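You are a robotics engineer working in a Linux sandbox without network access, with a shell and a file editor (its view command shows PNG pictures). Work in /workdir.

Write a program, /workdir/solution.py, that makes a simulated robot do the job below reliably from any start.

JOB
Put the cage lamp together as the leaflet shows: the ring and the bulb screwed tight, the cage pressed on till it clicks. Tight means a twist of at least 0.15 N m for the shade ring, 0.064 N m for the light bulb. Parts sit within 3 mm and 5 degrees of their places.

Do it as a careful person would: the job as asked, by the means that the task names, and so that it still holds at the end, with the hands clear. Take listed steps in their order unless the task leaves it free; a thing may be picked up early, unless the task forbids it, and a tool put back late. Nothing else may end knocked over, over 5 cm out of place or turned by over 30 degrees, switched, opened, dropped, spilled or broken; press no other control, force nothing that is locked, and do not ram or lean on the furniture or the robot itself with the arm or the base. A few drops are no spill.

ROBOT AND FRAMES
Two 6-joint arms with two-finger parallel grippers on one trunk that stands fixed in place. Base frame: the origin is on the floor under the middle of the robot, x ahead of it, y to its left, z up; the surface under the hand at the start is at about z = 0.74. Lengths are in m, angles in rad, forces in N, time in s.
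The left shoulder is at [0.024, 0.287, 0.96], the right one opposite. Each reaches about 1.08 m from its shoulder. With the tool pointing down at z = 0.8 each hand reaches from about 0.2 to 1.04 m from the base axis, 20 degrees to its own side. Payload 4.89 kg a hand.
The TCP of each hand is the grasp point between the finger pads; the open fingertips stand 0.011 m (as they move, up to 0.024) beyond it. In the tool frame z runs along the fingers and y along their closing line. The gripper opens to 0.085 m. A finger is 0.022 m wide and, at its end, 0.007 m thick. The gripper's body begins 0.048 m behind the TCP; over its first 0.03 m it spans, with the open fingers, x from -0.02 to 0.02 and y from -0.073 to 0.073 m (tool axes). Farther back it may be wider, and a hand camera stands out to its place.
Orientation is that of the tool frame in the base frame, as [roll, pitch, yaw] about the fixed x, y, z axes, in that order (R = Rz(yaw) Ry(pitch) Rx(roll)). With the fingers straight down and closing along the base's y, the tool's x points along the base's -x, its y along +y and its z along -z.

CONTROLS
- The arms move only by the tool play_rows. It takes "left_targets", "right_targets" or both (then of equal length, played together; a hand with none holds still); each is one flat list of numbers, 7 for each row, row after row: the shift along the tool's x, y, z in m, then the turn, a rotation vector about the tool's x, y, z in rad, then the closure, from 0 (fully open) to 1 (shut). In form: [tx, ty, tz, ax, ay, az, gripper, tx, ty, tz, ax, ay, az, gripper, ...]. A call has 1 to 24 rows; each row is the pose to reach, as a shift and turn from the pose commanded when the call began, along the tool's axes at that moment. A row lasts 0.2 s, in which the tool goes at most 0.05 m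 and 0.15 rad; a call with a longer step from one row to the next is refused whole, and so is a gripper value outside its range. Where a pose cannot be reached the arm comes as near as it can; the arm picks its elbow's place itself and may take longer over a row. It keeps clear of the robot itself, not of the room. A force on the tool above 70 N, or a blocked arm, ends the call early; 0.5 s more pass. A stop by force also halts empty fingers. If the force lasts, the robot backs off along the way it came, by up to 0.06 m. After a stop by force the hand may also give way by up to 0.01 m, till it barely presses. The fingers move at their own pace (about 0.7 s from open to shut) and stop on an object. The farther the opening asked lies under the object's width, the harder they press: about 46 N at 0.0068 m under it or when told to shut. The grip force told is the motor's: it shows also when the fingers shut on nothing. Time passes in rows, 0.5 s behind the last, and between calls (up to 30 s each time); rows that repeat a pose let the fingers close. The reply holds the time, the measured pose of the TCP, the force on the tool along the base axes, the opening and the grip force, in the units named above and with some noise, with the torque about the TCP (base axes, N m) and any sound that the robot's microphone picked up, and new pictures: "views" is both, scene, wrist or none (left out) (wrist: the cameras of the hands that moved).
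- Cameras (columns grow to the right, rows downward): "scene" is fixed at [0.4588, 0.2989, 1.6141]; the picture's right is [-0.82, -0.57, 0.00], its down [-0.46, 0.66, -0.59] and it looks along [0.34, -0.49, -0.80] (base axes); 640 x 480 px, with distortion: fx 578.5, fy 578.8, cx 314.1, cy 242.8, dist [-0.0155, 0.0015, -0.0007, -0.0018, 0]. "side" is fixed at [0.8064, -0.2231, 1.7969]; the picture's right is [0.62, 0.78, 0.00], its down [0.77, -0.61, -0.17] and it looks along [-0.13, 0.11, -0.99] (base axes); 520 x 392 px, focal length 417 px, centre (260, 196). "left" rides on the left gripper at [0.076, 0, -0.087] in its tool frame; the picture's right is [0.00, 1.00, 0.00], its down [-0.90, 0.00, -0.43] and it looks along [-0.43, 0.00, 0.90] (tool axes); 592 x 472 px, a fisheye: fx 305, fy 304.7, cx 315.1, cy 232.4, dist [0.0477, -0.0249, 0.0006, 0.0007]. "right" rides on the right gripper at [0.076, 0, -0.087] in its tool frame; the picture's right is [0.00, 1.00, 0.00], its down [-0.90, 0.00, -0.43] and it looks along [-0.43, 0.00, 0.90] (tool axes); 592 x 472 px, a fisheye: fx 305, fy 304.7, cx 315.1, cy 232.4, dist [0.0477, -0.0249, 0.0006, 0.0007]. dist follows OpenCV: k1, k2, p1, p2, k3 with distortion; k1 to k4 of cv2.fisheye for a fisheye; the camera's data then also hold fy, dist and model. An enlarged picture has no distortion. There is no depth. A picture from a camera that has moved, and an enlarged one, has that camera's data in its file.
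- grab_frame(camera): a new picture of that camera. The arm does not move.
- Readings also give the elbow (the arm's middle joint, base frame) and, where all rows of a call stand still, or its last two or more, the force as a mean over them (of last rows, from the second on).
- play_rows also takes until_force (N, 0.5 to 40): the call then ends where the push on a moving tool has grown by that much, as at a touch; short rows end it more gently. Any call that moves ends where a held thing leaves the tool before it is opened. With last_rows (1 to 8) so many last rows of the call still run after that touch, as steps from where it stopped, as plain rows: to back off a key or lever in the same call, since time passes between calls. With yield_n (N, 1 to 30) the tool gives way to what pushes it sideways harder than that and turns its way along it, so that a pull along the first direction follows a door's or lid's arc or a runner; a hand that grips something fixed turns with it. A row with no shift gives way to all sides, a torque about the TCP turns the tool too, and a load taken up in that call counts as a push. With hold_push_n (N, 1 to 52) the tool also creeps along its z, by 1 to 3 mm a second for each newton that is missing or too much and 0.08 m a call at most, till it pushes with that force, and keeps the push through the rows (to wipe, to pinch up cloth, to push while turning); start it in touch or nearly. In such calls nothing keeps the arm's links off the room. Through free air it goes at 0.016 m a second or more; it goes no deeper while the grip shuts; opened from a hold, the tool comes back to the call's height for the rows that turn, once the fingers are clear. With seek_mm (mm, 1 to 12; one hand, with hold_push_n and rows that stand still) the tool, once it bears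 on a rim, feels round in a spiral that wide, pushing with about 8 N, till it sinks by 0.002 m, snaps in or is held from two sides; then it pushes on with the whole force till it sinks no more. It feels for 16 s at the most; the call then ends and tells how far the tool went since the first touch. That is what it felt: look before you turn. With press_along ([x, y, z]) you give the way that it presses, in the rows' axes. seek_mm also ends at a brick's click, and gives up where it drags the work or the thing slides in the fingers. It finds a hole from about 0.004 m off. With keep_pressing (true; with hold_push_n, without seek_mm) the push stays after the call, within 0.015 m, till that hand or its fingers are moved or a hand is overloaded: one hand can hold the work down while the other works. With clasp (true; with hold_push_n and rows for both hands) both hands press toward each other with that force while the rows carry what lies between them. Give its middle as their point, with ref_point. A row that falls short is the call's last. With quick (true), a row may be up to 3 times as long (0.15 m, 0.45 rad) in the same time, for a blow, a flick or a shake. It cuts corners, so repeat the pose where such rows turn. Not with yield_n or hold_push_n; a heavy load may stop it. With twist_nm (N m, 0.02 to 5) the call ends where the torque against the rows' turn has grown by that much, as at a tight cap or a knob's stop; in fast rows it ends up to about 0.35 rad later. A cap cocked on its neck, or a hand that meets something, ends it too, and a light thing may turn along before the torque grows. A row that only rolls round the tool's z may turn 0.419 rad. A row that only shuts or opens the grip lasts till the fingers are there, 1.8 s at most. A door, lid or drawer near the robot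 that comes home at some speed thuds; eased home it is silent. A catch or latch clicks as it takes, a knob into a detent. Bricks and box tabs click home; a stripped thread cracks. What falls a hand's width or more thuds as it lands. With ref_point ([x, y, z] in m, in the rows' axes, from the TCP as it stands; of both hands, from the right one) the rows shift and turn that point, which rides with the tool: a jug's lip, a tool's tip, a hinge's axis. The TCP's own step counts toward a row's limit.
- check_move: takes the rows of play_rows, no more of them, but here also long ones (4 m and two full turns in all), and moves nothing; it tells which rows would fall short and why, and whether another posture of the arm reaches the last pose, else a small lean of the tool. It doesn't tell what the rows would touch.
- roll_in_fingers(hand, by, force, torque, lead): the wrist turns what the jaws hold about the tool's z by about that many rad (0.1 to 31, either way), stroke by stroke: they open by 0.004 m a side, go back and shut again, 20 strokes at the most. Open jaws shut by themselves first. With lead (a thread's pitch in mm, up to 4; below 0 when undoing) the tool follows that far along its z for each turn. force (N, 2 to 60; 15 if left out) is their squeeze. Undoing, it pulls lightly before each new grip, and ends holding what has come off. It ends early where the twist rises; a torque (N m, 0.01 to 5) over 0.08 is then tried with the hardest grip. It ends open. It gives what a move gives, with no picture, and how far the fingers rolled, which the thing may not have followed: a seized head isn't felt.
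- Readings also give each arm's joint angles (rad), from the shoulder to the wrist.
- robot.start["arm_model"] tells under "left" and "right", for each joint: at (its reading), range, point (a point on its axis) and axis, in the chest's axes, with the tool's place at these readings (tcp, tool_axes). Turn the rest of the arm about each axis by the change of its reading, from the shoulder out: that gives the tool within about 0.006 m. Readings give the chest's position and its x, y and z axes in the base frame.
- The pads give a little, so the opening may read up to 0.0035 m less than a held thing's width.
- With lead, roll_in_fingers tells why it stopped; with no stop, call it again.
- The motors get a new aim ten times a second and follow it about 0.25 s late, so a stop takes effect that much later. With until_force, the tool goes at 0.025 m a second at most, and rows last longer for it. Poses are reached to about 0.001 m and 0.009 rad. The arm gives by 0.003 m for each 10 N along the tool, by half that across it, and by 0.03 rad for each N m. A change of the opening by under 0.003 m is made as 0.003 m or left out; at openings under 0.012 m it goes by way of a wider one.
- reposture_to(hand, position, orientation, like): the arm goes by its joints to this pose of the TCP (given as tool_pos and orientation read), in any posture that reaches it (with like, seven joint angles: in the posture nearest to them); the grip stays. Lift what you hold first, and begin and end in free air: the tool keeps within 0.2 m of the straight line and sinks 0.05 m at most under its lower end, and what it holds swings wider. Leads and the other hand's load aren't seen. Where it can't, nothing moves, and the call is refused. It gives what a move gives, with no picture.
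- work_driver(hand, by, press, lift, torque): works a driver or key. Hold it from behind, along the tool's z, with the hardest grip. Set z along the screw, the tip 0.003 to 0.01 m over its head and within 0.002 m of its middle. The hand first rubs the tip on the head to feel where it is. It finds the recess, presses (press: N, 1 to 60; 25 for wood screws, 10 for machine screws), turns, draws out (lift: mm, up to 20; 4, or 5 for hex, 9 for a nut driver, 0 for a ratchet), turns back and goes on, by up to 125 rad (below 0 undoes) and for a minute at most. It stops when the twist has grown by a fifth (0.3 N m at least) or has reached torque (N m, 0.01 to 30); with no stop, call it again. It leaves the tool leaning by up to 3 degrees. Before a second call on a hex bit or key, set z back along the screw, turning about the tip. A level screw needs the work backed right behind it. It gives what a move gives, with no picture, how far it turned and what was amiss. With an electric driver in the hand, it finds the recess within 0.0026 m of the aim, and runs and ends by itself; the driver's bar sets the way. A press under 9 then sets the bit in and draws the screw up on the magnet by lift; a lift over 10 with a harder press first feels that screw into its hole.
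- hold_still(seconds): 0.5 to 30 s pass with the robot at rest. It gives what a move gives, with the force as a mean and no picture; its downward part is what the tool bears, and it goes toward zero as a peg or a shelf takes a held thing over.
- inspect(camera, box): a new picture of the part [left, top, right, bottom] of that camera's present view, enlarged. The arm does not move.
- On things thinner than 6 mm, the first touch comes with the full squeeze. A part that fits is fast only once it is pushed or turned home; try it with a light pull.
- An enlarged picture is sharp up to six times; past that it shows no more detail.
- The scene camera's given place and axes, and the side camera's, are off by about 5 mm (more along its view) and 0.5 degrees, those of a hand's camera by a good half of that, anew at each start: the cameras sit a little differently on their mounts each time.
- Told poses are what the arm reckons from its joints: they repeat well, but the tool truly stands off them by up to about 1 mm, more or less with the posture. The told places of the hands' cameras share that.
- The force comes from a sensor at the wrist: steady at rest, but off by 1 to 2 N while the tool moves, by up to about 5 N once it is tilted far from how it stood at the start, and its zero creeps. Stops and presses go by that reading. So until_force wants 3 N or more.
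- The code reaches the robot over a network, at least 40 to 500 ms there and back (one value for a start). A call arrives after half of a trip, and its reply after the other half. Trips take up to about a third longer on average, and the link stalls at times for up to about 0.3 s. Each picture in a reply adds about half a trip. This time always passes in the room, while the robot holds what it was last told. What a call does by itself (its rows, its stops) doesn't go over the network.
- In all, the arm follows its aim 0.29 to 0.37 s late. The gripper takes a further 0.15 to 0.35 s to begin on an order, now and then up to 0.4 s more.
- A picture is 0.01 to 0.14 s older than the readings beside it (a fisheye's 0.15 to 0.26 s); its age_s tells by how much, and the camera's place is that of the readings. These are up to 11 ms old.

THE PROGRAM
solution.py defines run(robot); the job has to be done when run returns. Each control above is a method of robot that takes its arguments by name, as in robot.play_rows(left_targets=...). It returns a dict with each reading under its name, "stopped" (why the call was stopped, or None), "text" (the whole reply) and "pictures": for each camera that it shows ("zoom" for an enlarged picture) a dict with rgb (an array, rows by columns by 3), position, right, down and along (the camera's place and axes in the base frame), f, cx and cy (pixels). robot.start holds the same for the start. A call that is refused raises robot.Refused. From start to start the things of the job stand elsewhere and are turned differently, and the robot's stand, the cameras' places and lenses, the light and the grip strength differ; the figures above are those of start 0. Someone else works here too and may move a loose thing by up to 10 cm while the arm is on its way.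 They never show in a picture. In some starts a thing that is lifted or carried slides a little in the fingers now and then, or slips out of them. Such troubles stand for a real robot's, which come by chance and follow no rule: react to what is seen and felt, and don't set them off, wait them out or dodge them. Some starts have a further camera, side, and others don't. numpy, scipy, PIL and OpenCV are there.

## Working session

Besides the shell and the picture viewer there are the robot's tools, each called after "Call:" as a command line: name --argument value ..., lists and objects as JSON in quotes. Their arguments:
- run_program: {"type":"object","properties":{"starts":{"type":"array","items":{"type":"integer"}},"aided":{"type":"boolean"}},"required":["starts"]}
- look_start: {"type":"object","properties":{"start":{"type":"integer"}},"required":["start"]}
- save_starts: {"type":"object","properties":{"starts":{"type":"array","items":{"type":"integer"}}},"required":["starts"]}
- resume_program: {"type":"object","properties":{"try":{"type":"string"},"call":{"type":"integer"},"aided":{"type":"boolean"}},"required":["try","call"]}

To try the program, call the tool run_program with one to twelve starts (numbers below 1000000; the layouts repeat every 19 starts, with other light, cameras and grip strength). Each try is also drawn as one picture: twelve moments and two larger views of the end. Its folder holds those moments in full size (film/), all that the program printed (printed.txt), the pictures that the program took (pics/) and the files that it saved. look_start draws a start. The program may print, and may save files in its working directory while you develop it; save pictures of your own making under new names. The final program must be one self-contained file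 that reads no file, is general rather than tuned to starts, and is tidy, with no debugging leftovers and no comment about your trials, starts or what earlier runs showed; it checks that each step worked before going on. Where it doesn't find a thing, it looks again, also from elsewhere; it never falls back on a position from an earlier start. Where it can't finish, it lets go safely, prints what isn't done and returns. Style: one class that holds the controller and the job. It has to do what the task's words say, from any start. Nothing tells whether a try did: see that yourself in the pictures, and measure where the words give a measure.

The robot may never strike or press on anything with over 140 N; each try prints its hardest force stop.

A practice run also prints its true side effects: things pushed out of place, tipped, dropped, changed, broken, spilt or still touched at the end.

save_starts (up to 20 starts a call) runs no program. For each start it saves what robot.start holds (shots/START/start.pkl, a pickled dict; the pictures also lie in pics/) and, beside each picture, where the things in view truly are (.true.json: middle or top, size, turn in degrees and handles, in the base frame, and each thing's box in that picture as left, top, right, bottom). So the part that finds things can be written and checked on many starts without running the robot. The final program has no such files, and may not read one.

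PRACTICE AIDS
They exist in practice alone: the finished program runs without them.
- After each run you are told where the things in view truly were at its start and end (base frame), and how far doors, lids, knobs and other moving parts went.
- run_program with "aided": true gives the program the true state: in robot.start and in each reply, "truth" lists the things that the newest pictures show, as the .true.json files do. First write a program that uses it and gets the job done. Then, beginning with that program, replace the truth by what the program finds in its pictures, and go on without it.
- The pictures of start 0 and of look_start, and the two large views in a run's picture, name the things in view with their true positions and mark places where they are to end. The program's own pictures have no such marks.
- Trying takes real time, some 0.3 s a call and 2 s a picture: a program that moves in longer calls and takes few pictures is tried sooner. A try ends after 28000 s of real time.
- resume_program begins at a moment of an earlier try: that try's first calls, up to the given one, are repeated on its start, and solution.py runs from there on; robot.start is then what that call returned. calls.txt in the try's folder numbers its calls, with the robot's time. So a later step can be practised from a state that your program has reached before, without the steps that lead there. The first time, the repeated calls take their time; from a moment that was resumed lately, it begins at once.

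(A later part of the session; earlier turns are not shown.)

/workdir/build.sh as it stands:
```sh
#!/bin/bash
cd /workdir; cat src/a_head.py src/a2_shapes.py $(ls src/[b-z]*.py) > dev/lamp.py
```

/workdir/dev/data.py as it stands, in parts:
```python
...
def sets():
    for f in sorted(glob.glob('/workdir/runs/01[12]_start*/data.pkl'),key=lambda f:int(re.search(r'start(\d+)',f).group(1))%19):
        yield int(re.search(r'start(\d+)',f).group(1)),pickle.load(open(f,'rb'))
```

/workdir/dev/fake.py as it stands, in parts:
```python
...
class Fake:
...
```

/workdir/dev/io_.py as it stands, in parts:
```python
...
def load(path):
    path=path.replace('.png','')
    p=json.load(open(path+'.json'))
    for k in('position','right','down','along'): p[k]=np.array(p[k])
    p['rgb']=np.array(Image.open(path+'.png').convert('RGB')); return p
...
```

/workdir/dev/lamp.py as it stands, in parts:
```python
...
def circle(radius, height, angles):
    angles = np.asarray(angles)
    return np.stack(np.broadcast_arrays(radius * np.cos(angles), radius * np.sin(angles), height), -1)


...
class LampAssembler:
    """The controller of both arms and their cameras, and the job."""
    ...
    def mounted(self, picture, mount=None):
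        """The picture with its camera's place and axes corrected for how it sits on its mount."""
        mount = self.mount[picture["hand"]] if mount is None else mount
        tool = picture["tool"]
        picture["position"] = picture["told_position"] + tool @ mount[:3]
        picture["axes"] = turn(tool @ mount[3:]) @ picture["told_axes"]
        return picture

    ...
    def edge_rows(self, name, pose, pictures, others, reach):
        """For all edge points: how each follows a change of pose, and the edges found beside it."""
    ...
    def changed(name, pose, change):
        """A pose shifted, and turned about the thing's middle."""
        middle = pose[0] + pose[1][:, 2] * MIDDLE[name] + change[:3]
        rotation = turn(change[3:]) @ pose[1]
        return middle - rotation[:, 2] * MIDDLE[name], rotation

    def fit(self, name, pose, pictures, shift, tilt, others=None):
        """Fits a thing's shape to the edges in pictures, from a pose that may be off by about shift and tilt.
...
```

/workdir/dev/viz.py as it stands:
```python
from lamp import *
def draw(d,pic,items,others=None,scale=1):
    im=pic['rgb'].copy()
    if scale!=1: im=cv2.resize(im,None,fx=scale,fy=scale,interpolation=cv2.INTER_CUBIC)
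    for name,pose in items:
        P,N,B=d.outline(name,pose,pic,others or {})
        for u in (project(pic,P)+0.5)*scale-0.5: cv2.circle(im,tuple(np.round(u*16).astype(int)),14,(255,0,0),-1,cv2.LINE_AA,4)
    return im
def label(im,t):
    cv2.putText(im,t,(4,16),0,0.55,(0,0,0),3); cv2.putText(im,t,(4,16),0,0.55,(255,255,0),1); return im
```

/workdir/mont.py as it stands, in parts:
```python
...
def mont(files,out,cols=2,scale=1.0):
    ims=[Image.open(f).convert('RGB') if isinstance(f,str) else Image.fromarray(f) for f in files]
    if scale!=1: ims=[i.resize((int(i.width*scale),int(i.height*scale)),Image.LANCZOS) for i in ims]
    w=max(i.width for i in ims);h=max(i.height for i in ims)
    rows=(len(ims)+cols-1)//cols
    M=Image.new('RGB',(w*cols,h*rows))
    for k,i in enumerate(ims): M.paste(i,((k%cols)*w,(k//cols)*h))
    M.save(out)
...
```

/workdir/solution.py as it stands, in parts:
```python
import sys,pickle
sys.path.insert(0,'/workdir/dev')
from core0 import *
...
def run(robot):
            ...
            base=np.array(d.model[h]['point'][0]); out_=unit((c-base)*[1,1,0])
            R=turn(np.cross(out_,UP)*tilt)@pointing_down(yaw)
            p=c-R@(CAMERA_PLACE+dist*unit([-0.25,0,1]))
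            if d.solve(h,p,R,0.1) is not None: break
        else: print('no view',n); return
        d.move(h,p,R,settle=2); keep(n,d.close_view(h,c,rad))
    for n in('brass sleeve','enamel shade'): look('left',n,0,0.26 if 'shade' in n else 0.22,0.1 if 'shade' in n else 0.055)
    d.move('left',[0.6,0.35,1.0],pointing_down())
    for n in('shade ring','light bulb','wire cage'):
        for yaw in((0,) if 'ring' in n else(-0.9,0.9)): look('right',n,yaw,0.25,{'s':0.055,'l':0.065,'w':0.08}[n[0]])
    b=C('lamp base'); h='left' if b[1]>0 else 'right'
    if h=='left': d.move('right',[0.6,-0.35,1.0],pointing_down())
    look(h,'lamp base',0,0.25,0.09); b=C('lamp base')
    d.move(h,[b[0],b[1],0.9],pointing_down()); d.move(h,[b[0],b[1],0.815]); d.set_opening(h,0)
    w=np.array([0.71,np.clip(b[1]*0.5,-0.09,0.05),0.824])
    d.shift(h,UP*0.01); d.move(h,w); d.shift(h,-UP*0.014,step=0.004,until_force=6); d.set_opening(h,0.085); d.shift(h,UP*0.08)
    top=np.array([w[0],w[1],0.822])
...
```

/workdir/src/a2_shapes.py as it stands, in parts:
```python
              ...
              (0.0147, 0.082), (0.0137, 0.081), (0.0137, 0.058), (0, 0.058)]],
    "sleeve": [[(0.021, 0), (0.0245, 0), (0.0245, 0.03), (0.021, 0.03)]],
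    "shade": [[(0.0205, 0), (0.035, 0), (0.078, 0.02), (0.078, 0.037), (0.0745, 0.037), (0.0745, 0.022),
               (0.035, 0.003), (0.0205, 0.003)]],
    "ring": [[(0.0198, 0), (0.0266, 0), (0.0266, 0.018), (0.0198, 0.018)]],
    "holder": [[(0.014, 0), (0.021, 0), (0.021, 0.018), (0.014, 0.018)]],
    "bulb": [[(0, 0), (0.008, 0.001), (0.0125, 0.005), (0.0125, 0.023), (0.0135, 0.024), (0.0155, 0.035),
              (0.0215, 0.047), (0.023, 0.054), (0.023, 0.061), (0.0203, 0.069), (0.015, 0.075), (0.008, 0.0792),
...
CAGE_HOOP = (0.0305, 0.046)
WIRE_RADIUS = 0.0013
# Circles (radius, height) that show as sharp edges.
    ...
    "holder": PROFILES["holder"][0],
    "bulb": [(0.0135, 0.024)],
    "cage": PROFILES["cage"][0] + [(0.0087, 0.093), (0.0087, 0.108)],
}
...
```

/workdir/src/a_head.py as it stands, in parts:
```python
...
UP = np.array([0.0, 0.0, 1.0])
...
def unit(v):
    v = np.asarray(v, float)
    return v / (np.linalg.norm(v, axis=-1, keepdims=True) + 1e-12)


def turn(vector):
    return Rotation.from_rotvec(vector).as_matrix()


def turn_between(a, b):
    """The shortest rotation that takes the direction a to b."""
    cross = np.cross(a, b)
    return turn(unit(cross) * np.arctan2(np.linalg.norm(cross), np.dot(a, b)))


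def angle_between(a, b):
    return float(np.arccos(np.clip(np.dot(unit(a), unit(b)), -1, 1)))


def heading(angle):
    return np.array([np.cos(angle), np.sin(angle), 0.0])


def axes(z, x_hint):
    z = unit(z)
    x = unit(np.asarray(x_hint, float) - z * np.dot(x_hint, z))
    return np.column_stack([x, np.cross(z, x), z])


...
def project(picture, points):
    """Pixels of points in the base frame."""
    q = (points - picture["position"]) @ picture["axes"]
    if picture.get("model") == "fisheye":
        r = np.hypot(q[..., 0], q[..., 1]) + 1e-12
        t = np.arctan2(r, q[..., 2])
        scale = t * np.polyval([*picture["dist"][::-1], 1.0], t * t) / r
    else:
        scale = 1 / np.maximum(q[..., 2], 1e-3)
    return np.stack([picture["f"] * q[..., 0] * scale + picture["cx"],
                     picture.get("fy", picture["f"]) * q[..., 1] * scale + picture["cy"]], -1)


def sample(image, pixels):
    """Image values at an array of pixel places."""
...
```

View /workdir/v/a.png

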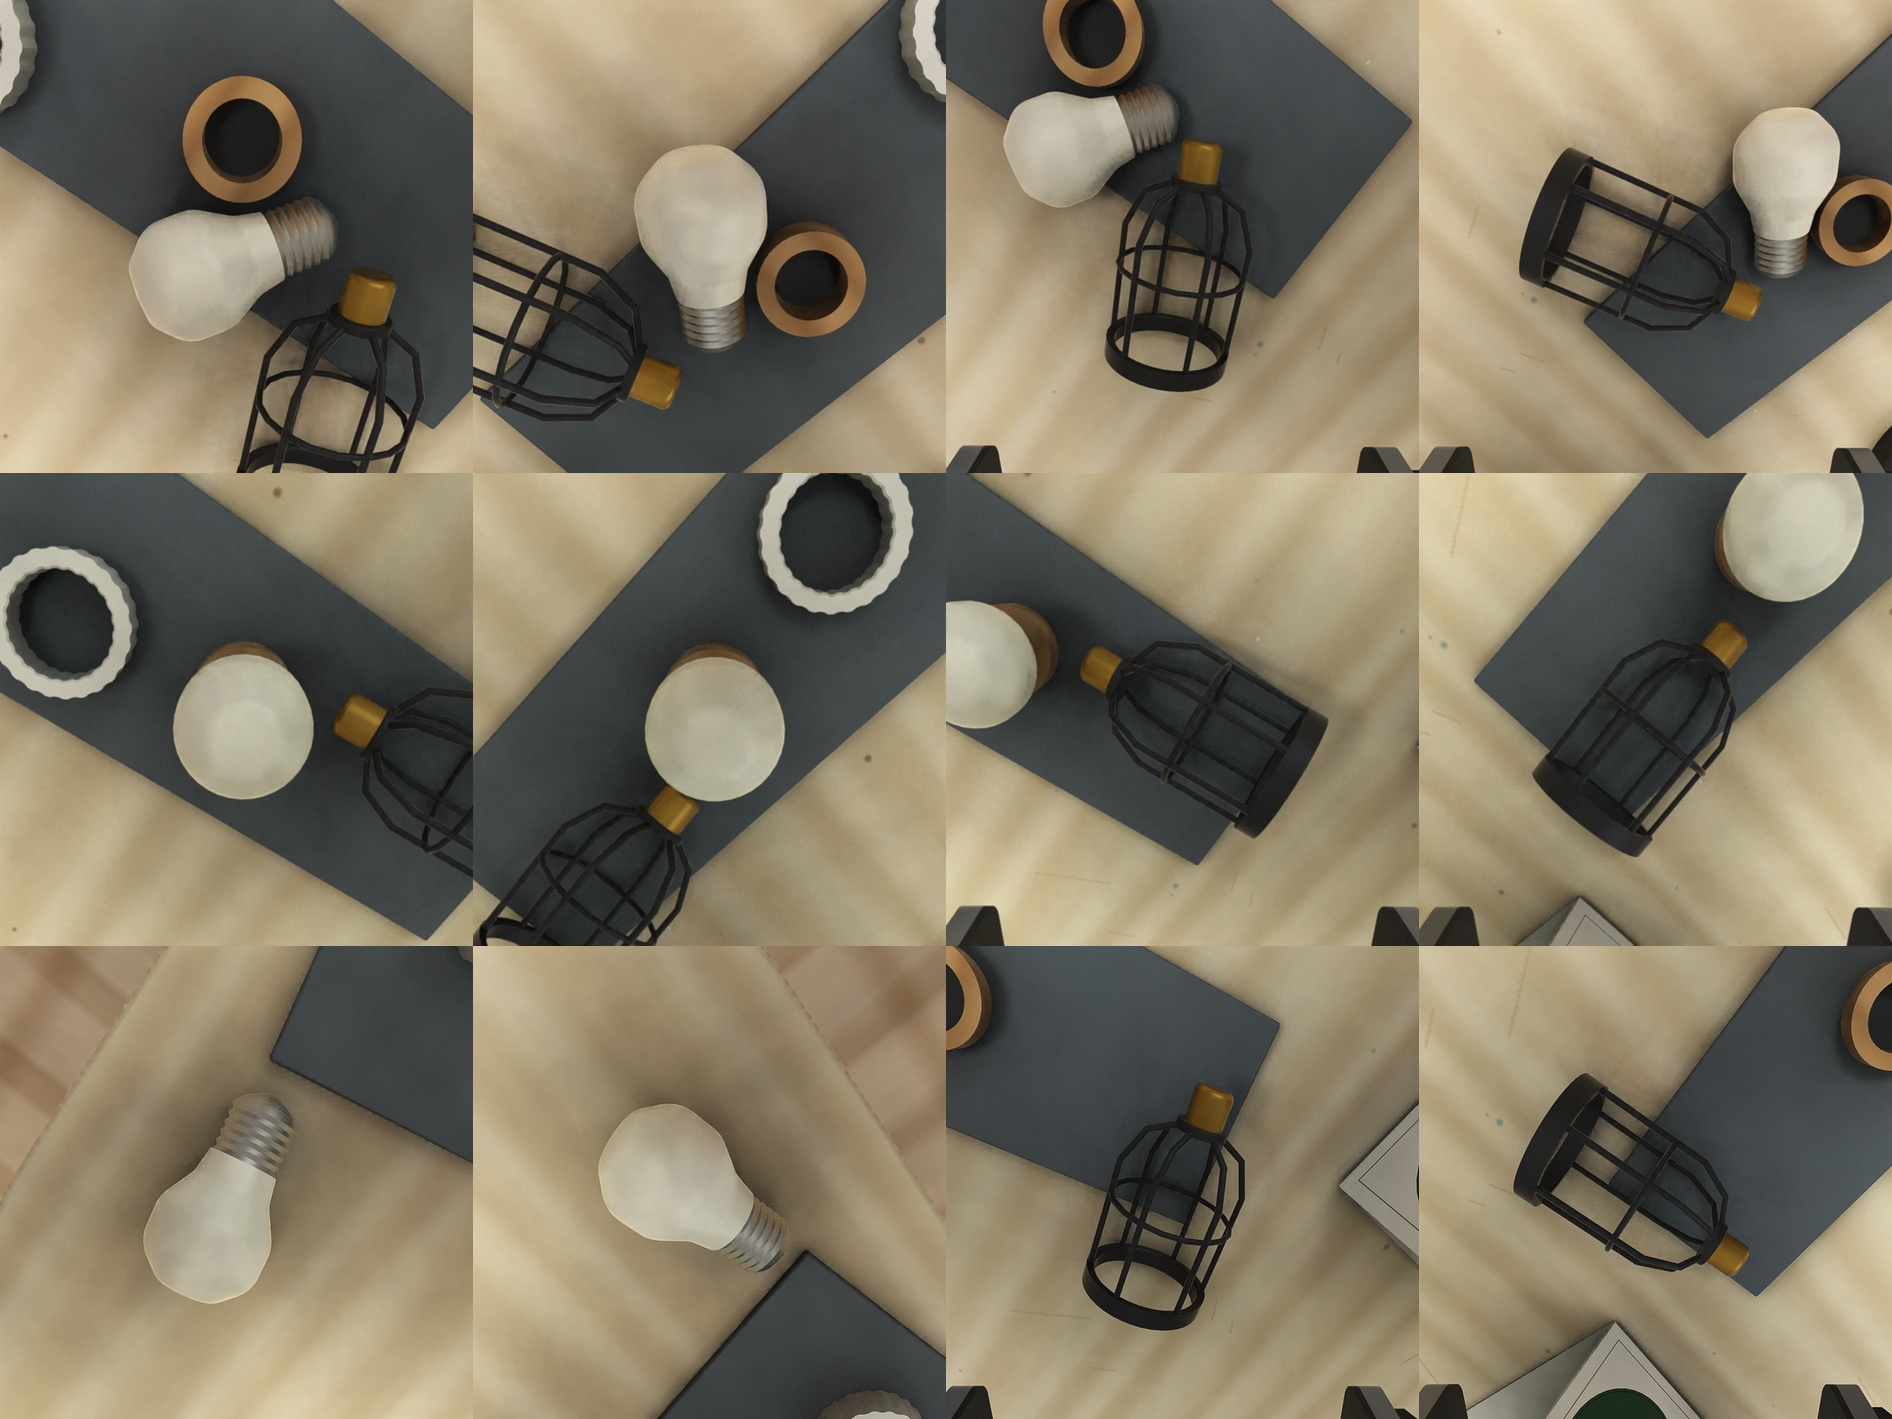

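```bash
cd /workdir && sed -i 's/"sleeve": \[\[(0.021, 0), (0.0245, 0), (0.0245, 0.03), (0.021, 0.03)\]\]/"sleeve": [[(0.0206, 0), (0.0245, 0), (0.0245, 0.03), (0.0206, 0.03)]]/; s/"ring": \[\[(0.0198, 0), (0.0266, 0), (0.0266, 0.018), (0.0198, 0.018)\]\]/"ring": [[(0.0199, 0), (0.0268, 0), (0.0268, 0.018), (0.0199, 0.018)]]/' src/a2_shapes.py && ./build.sh && cat > /tmp/e.py <<'E'
import sys,time,pickle; sys.path[:0]=['/workdir/dev','/workdir']
from rimmap import *; from data import sets; from mont import mont; from fake import Fake
np.set_printoptions(precision=1,suppress=True,linewidth=200)
d=LampAssembler(Fake(0)); M=pickle.load(open('dev/mounts.pkl','rb'))
out={}
for n,D in sets():
  for tag,name,h0 in[('light bulb','bulb',0.04),('wire cage','cage',0.0545)]:
    ps=[d.mounted(p,M[n,p['hand']]) for t,p,T in D if t==tag]; T=[T for t,p,T in D if t==tag][0][tag]
    c=np.array(T['centre']); t=np.radians(T['tilt']); best=[]
    for yaw in (np.arange(0,6.28,0.15) if t>0.3 else [0]):
        z=heading(yaw)*np.sin(t)+UP*np.cos(t)
        for roll in (np.arange(0,1.04,0.26) if name=='cage' else [0]):
            R=axes(z,[0.01,0,1])@turn([0,0,roll]); pose=(c-z*h0,R)
            r,s,_,o=d.edge_rows(name,pose,ps[:1],{},0.004)
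            best.append((gaussian_filter1d(s,10,axis=1)[:,40].mean(),yaw,pose))
    best.sort(key=lambda b:-b[0])
    res=[d.fit(name,b[2],ps,0.003,0.1) for b in best[:4]]
    f,s=max(res,key=lambda r:r[1])
    print(n,name,(f[0]+f[1][:,2]*h0-c)*1000,round(np.degrees(angle_between(f[1][:,2],UP))-T['tilt'],1),np.array([r[1] for r in res])*100,flush=True)
    out[n,name]=f
pickle.dump(out,open('dev/poses.pkl','wb'))
E
time python /tmp/e.py
```

```text
0 bulb [-1.2 -1.3 -1. ] -2.8 [45.  44.9 15.4 14.1]
0 cage [-0.9  1.6 -1.4] -0.3 [35.1 34.9 23.  34.9]
1 bulb [0.1 1.2 5.1] 1.0 [42.6]
1 cage [-0.9  1.7  0.4] -0.9 [30.6 30.7 18.4 30.8]
2 bulb [ 0.4 -1.  -0.7] -5.9 [45.7 45.3 46.  45.5]
2 cage [-0.4  0.6 -0.2] -1.2 [39.3 39.4 39.3 39.3]
3 bulb [0.4 0.  3.3] 0.5 [55.4]
3 cage [ 1.1 -0.5 -0.8] 0.4 [34.3 34.3 34.3 25. ]
4 bulb [-0.4 -2.5 -0.3] -5.1 [40.3 39.7 40.3 39.8]
4 cage [ 0.2 -1.  -2.4] 1.1 [30.4 19.6 30.6 34.5]
5 bulb [ 1.2  1.2 -1.2] -3.3 [47.4 47.6 47.7 47.1]
5 cage [ 1.1  2.3 -3.6] 1.1 [40.2 40.2 40.2 27.8]
6 bulb [-0.5 -1.2 -0. ] -3.8 [53.1 53.2 53.4 53. ]
6 cage [ 0.6  0.9 -0.6] -1.2 [37.8 37.9 38.  22.4]
7 bulb [-0.1 -1.   0.1] -3.4 [48.8 48.9 48.7 49. ]
7 cage [-0.5 -0.7 -3.8] -1.2 [32.1 32.3 22.1 32.2]
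8 bulb [-1.3  0.2  4.2] 0.7 [55.1]
8 cage [-0.9 -0.1 -1.8] -0.5 [36.5 36.5 36.5 27.7]
9 bulb [ 1.9 -0.5  1. ] -4.0 [43.8 43.9 43.7 43.8]
9 cage [ 1.2  0.4 -1.9] 0.2 [37.  37.1 36.5 36.7]
29 bulb [ 0.  -2.2  1.4] -6.4 [50.9 50.9 50.7 50.9]
29 cage [ 0.6 -0.  -0.7] 0.4 [31.4 31.3 31.3 31.5]
30 bulb [-2.9  2.2  3.8] 10.7 [39.4]
30 cage [-1.6  0.1 -0.5] -0.5 [31.7 31.6 31.2 31.7]
31 bulb [ 2.1  0.  -3. ] 0.1 [38.5 38.2 39.  39.1]
31 cage [ 1.2  0.7 -2.4] 0.2 [34.9 34.8 27.6 27.8]
32 bulb [-2.1  0.7  0.6] -2.6 [45.2 45.5 45.2 45.5]
32 cage [-0.6 -0.2 -2.4] 0.5 [35.8 35.8 35.8 35.8]
33 bulb [-0.8 -0.9  0.1] -3.5 [51.5 51.2 51.5 51.5]
33 cage [ 1.2 -0.6 -1.2] 0.6 [37.5 37.4 37.5 37.7]
34 bulb [-0.   0.8  1.4] -5.8 [44.  43.8 44.6 43.7]
34 cage [ 0.8 -0.3 -0.9] -0.9 [38.7 38.6 38.5 22.1]
35 bulb [-0.7  0.7  2. ] -5.3 [47.6 47.9 46.8 47.8]
35 cage [-0.1 -1.1 -1.1] 0.9 [41.3 41.4 41.3 41.3]
36 bulb [-1.   1.3  1.8] -4.4 [49.  50.3 49.2 49.3]
36 cage [ 0.7 -0.   0.1] -0.5 [35.2 34.9 34.9 22.1]
37 bulb [ 0.6  2.1 -0.2] -3.5 [46.  46.2 45.6 45.8]
37 cage [ 0.4 -0.2 -1.5] -1.6 [29.  29.1 22.3 29. ]
real	1m19.046s
user	1m41.713s
sys	0m0.220s
```

```bash
cd /workdir && cat > /tmp/f.py <<'E'
import sys,time,pickle; sys.path[:0]=['/workdir/dev','/workdir']
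from rimmap import *; from data import sets; from mont import mont; from fake import Fake
np.set_printoptions(precision=1,suppress=True,linewidth=200)
d=LampAssembler(Fake(0)); M=pickle.load(open('dev/mounts.pkl','rb')); PO=pickle.load(open('dev/poses.pkl','rb'))
B=[];C=[];items=[];G=[]
rr=np.arange(0,0.04,0.0001); hh=np.arange(-0.005,0.115,0.0001); R,H=np.meshgrid(rr,hh)
for n,D in sets():
  for tag,name in[('light bulb','bulb'),('wire cage','cage')]:
    ps=[d.mounted(p,M[n,p['hand']]) for t,p,T in D if t==tag]; f=PO[n,name]
    if f[1][2,2]>0.8: continue
    for p in ps:
        im=p['rgb'].astype(np.float32); im/=np.percentile(im.reshape(-1,3),85,axis=0)
        eye=(p['position']-f[0])@f[1]; a0=np.arctan2(eye[1],eye[0])
        if name=='bulb':
            for s in(-1,1):
                a=a0+s*np.arccos(R/np.hypot(*eye[:2]))
                v=sample(im,project(p,f[0]+circle(R,H,a)@f[1].T)); B.append(v)
        else:
            items.append((f,p))
            for k in range(6):
                if abs(np.sin(k*np.pi/3-a0))>0.8:
                    C.append(sample(im,project(p,f[0]+circle(R,H,np.full_like(R,k*np.pi/3))@f[1].T)))
ims=[]
def grid(im,prof):
    im=np.ascontiguousarray(im[::-1]); f=lambda r,h:(int(round((r-rr[0])/0.0001)),int(round((hh[-1]-h)/0.0001)))
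    for o in prof:
        for q in o: cv2.circle(im,f(*q),2,(255,0,0),-1)
    for r in np.arange(0,0.04,0.005): x=f(r,0)[0]; cv2.line(im,(x,0),(x,1200),(0,160,255)); cv2.putText(im,'%d'%round(r*1000),(x+2,18),0,0.4,(255,255,0))
    for h in np.arange(0,0.12,0.005): y=f(0,h)[1]; cv2.line(im,(0,y),(400,y),(0,160,255)); cv2.putText(im,'%d'%round(h*1000),(370,y-2),0,0.4,(255,255,0))
    return im
for L,prof in((B,PROFILES['bulb']),(C,PROFILES['cage']+[CAGE_WIRE])):
    m=np.mean(L,0); ims.append(grid((np.clip(m,0,1)**0.7*255).astype(np.uint8),prof))
    g=np.mean([np.hypot(*np.gradient(cv2.GaussianBlur(np.log(v+0.1),(0,0),2),axis=(0,1))).sum(-1) for v in L],0)
    ims.append(grid(np.repeat((np.clip(g/np.percentile(g,99.7),0,1)*255).astype(np.uint8)[...,None],3,-1),prof))
mont(ims,'v/a.png',4,1)
E
time python /tmp/f.py
```

```text
real	0m9.357s
user	0m7.681s
sys	0m2.034s
```

View /workdir/v/a.png

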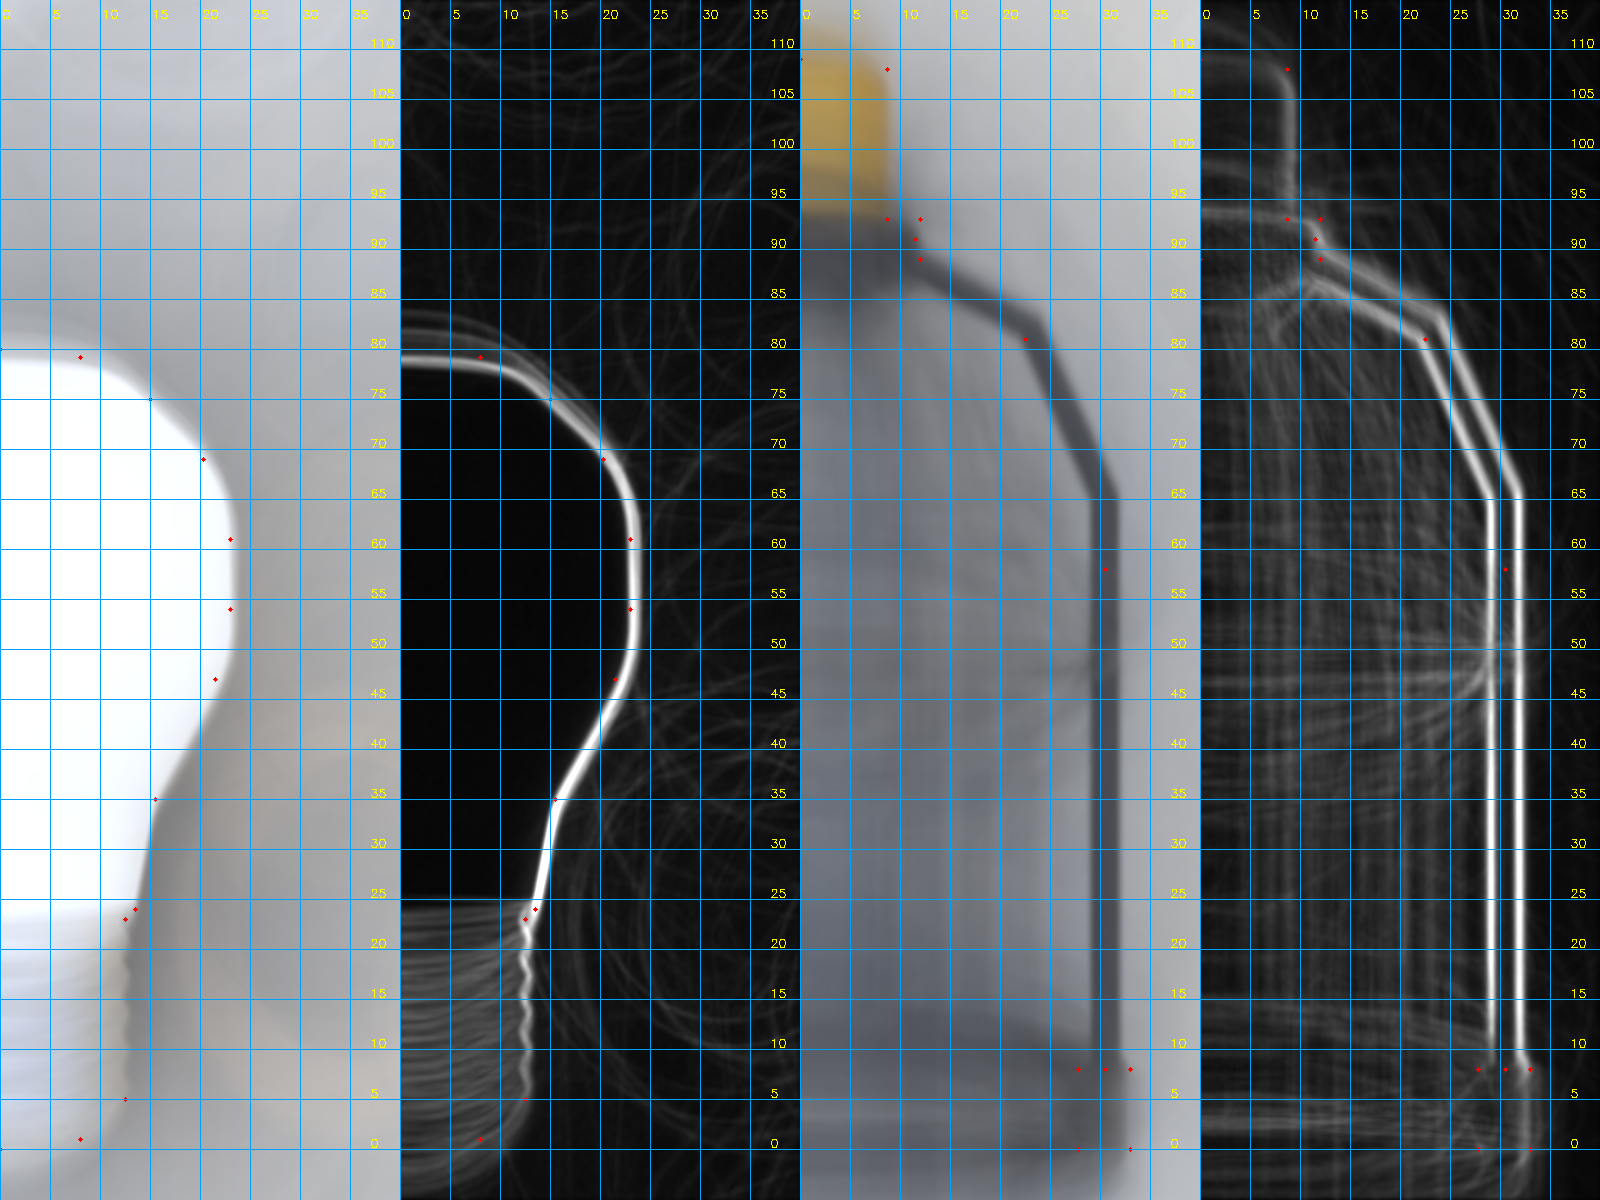

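```bash
cd /workdir && python - <<'E'
s=open('src/a2_shapes.py').read()
a=s.index('    "bulb": [[(0, 0)'); b=s.index('WIRE_RADIUS')
s=s[:a]+'''    "bulb": [[(0, 0), (0.007, 0), (0.0125, 0.004), (0.0125, 0.023), (0.013, 0.0235), (0.0152, 0.035), (0.0228, 0.0495),
              (0.023, 0.057), (0.0228, 0.0655), (0.0125, 0.078), (0, 0.08)]],
    "cage": [[(0.0278, 0), (0.0328, 0), (0.0328, 0.009), (0.0278, 0.009)],
             [(0, 0.087), (0.0115, 0.087), (0.0115, 0.093), (0.009, 0.093), (0.009, 0.107), (0.007, 0.109), (0, 0.109)]],
}
CAGE_WIRE = [(0.0305, 0.009), (0.0305, 0.065), (0.023, 0.082), (0.0115, 0.0885)]
CAGE_HOOP = (0.0305, 0.048)
'''+s[b:]
s=s.replace('WIRE_RADIUS = 0.0013','WIRE_RADIUS = 0.0014').replace('"bulb": [(0.0135, 0.024)]','"bulb": [(0.013, 0.0235)]').replace('[(0.0087, 0.093), (0.0087, 0.108)]','[(0.009, 0.093), (0.008, 0.108)]')
open('src/a2_shapes.py','w').write(s)
E
./build.sh; cat > /tmp/g.py <<'E'
import sys,time,pickle; sys.path[:0]=['/workdir/dev','/workdir']
from rimmap import *; from data import sets; from mont import mont; from fake import Fake
np.set_printoptions(precision=1,suppress=True,linewidth=200)
d=LampAssembler(Fake(0)); M=pickle.load(open('dev/mounts.pkl','rb')); PO=pickle.load(open('dev/poses.pkl','rb'))
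E={'bulb':[],'cage':[]}; ov=[]
for n,D in sets():
  for tag,name,h0 in[('light bulb','bulb',0.04),('wire cage','cage',0.0545)]:
    ps=[d.mounted(p,M[n,p['hand']]) for t,p,T in D if t==tag]; T=[T for t,p,T in D if t==tag][0][tag]
    c=np.array(T['centre']); f=PO[n,name]
    f,s=d.fit(name,f,ps,0.002,0.05); e=f[0]+f[1][:,2]*h0-c
    if T['tilt']>20: E[name].append([*e*1000,e@f[1][:,2]*1000,np.degrees(angle_between(f[1][:,2],UP))-T['tilt'],s*100])
    else: print(n,name,e*1000,np.degrees(angle_between(f[1][:,2],UP)),s)
    if n in(0,1,2): ov.append(draw(d,ps[0],[(name,f)]))
    z=f[1][:,2]; t=np.radians(T['tilt']); z2=unit(z*[1,1,0])*np.sin(t)+UP*np.cos(t)
    g=d.changed(name,f,np.r_[0,0,0,Rotation.from_matrix(turn_between(z,z2)).as_rotvec()])
    PO[n,name]=d.fit(name,g,ps,0.001,[0.002,0.002,0.02])[0]
for k,v in E.items(): v=np.array(v); print(k,v.mean(0),v.std(0),np.abs(v).max(0))
pickle.dump(PO,open('dev/poses.pkl','wb')); mont(ov,'v/b.png',3,1)
E
python /tmp/g.py; python /tmp/f.py
```

```text
1 bulb [-0.4  1.4  4.5] 1.3275794937011904 0.4832576827592835
3 bulb [-0.1  0.1  2.6] 1.0141142502464269 0.4728611997438135
8 bulb [-1.8  0.4  3.4] 0.14125827039332067 0.4927670053488132
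30 bulb [-3.1  2.3  3.7] 11.002232701273892 0.506659732126848
31 cage [ 1.2  0.8 -2.3] 0.05397246775008498 0.40180802061454035
bulb [-0.1 -0.2  0.1  0.9 -3.9 45.9] [0.9 1.1 1.4 0.7 1.6 3.3] [ 1.9  2.1  3.1  1.9  8.9 50. ]
cage [ 0.1  0.2 -1.2  0.7 -0.  44.9] [0.7 0.9 1.  0.9 0.4 3.1] [ 1.2  2.4  3.2  3.5  0.8 48.8]
```

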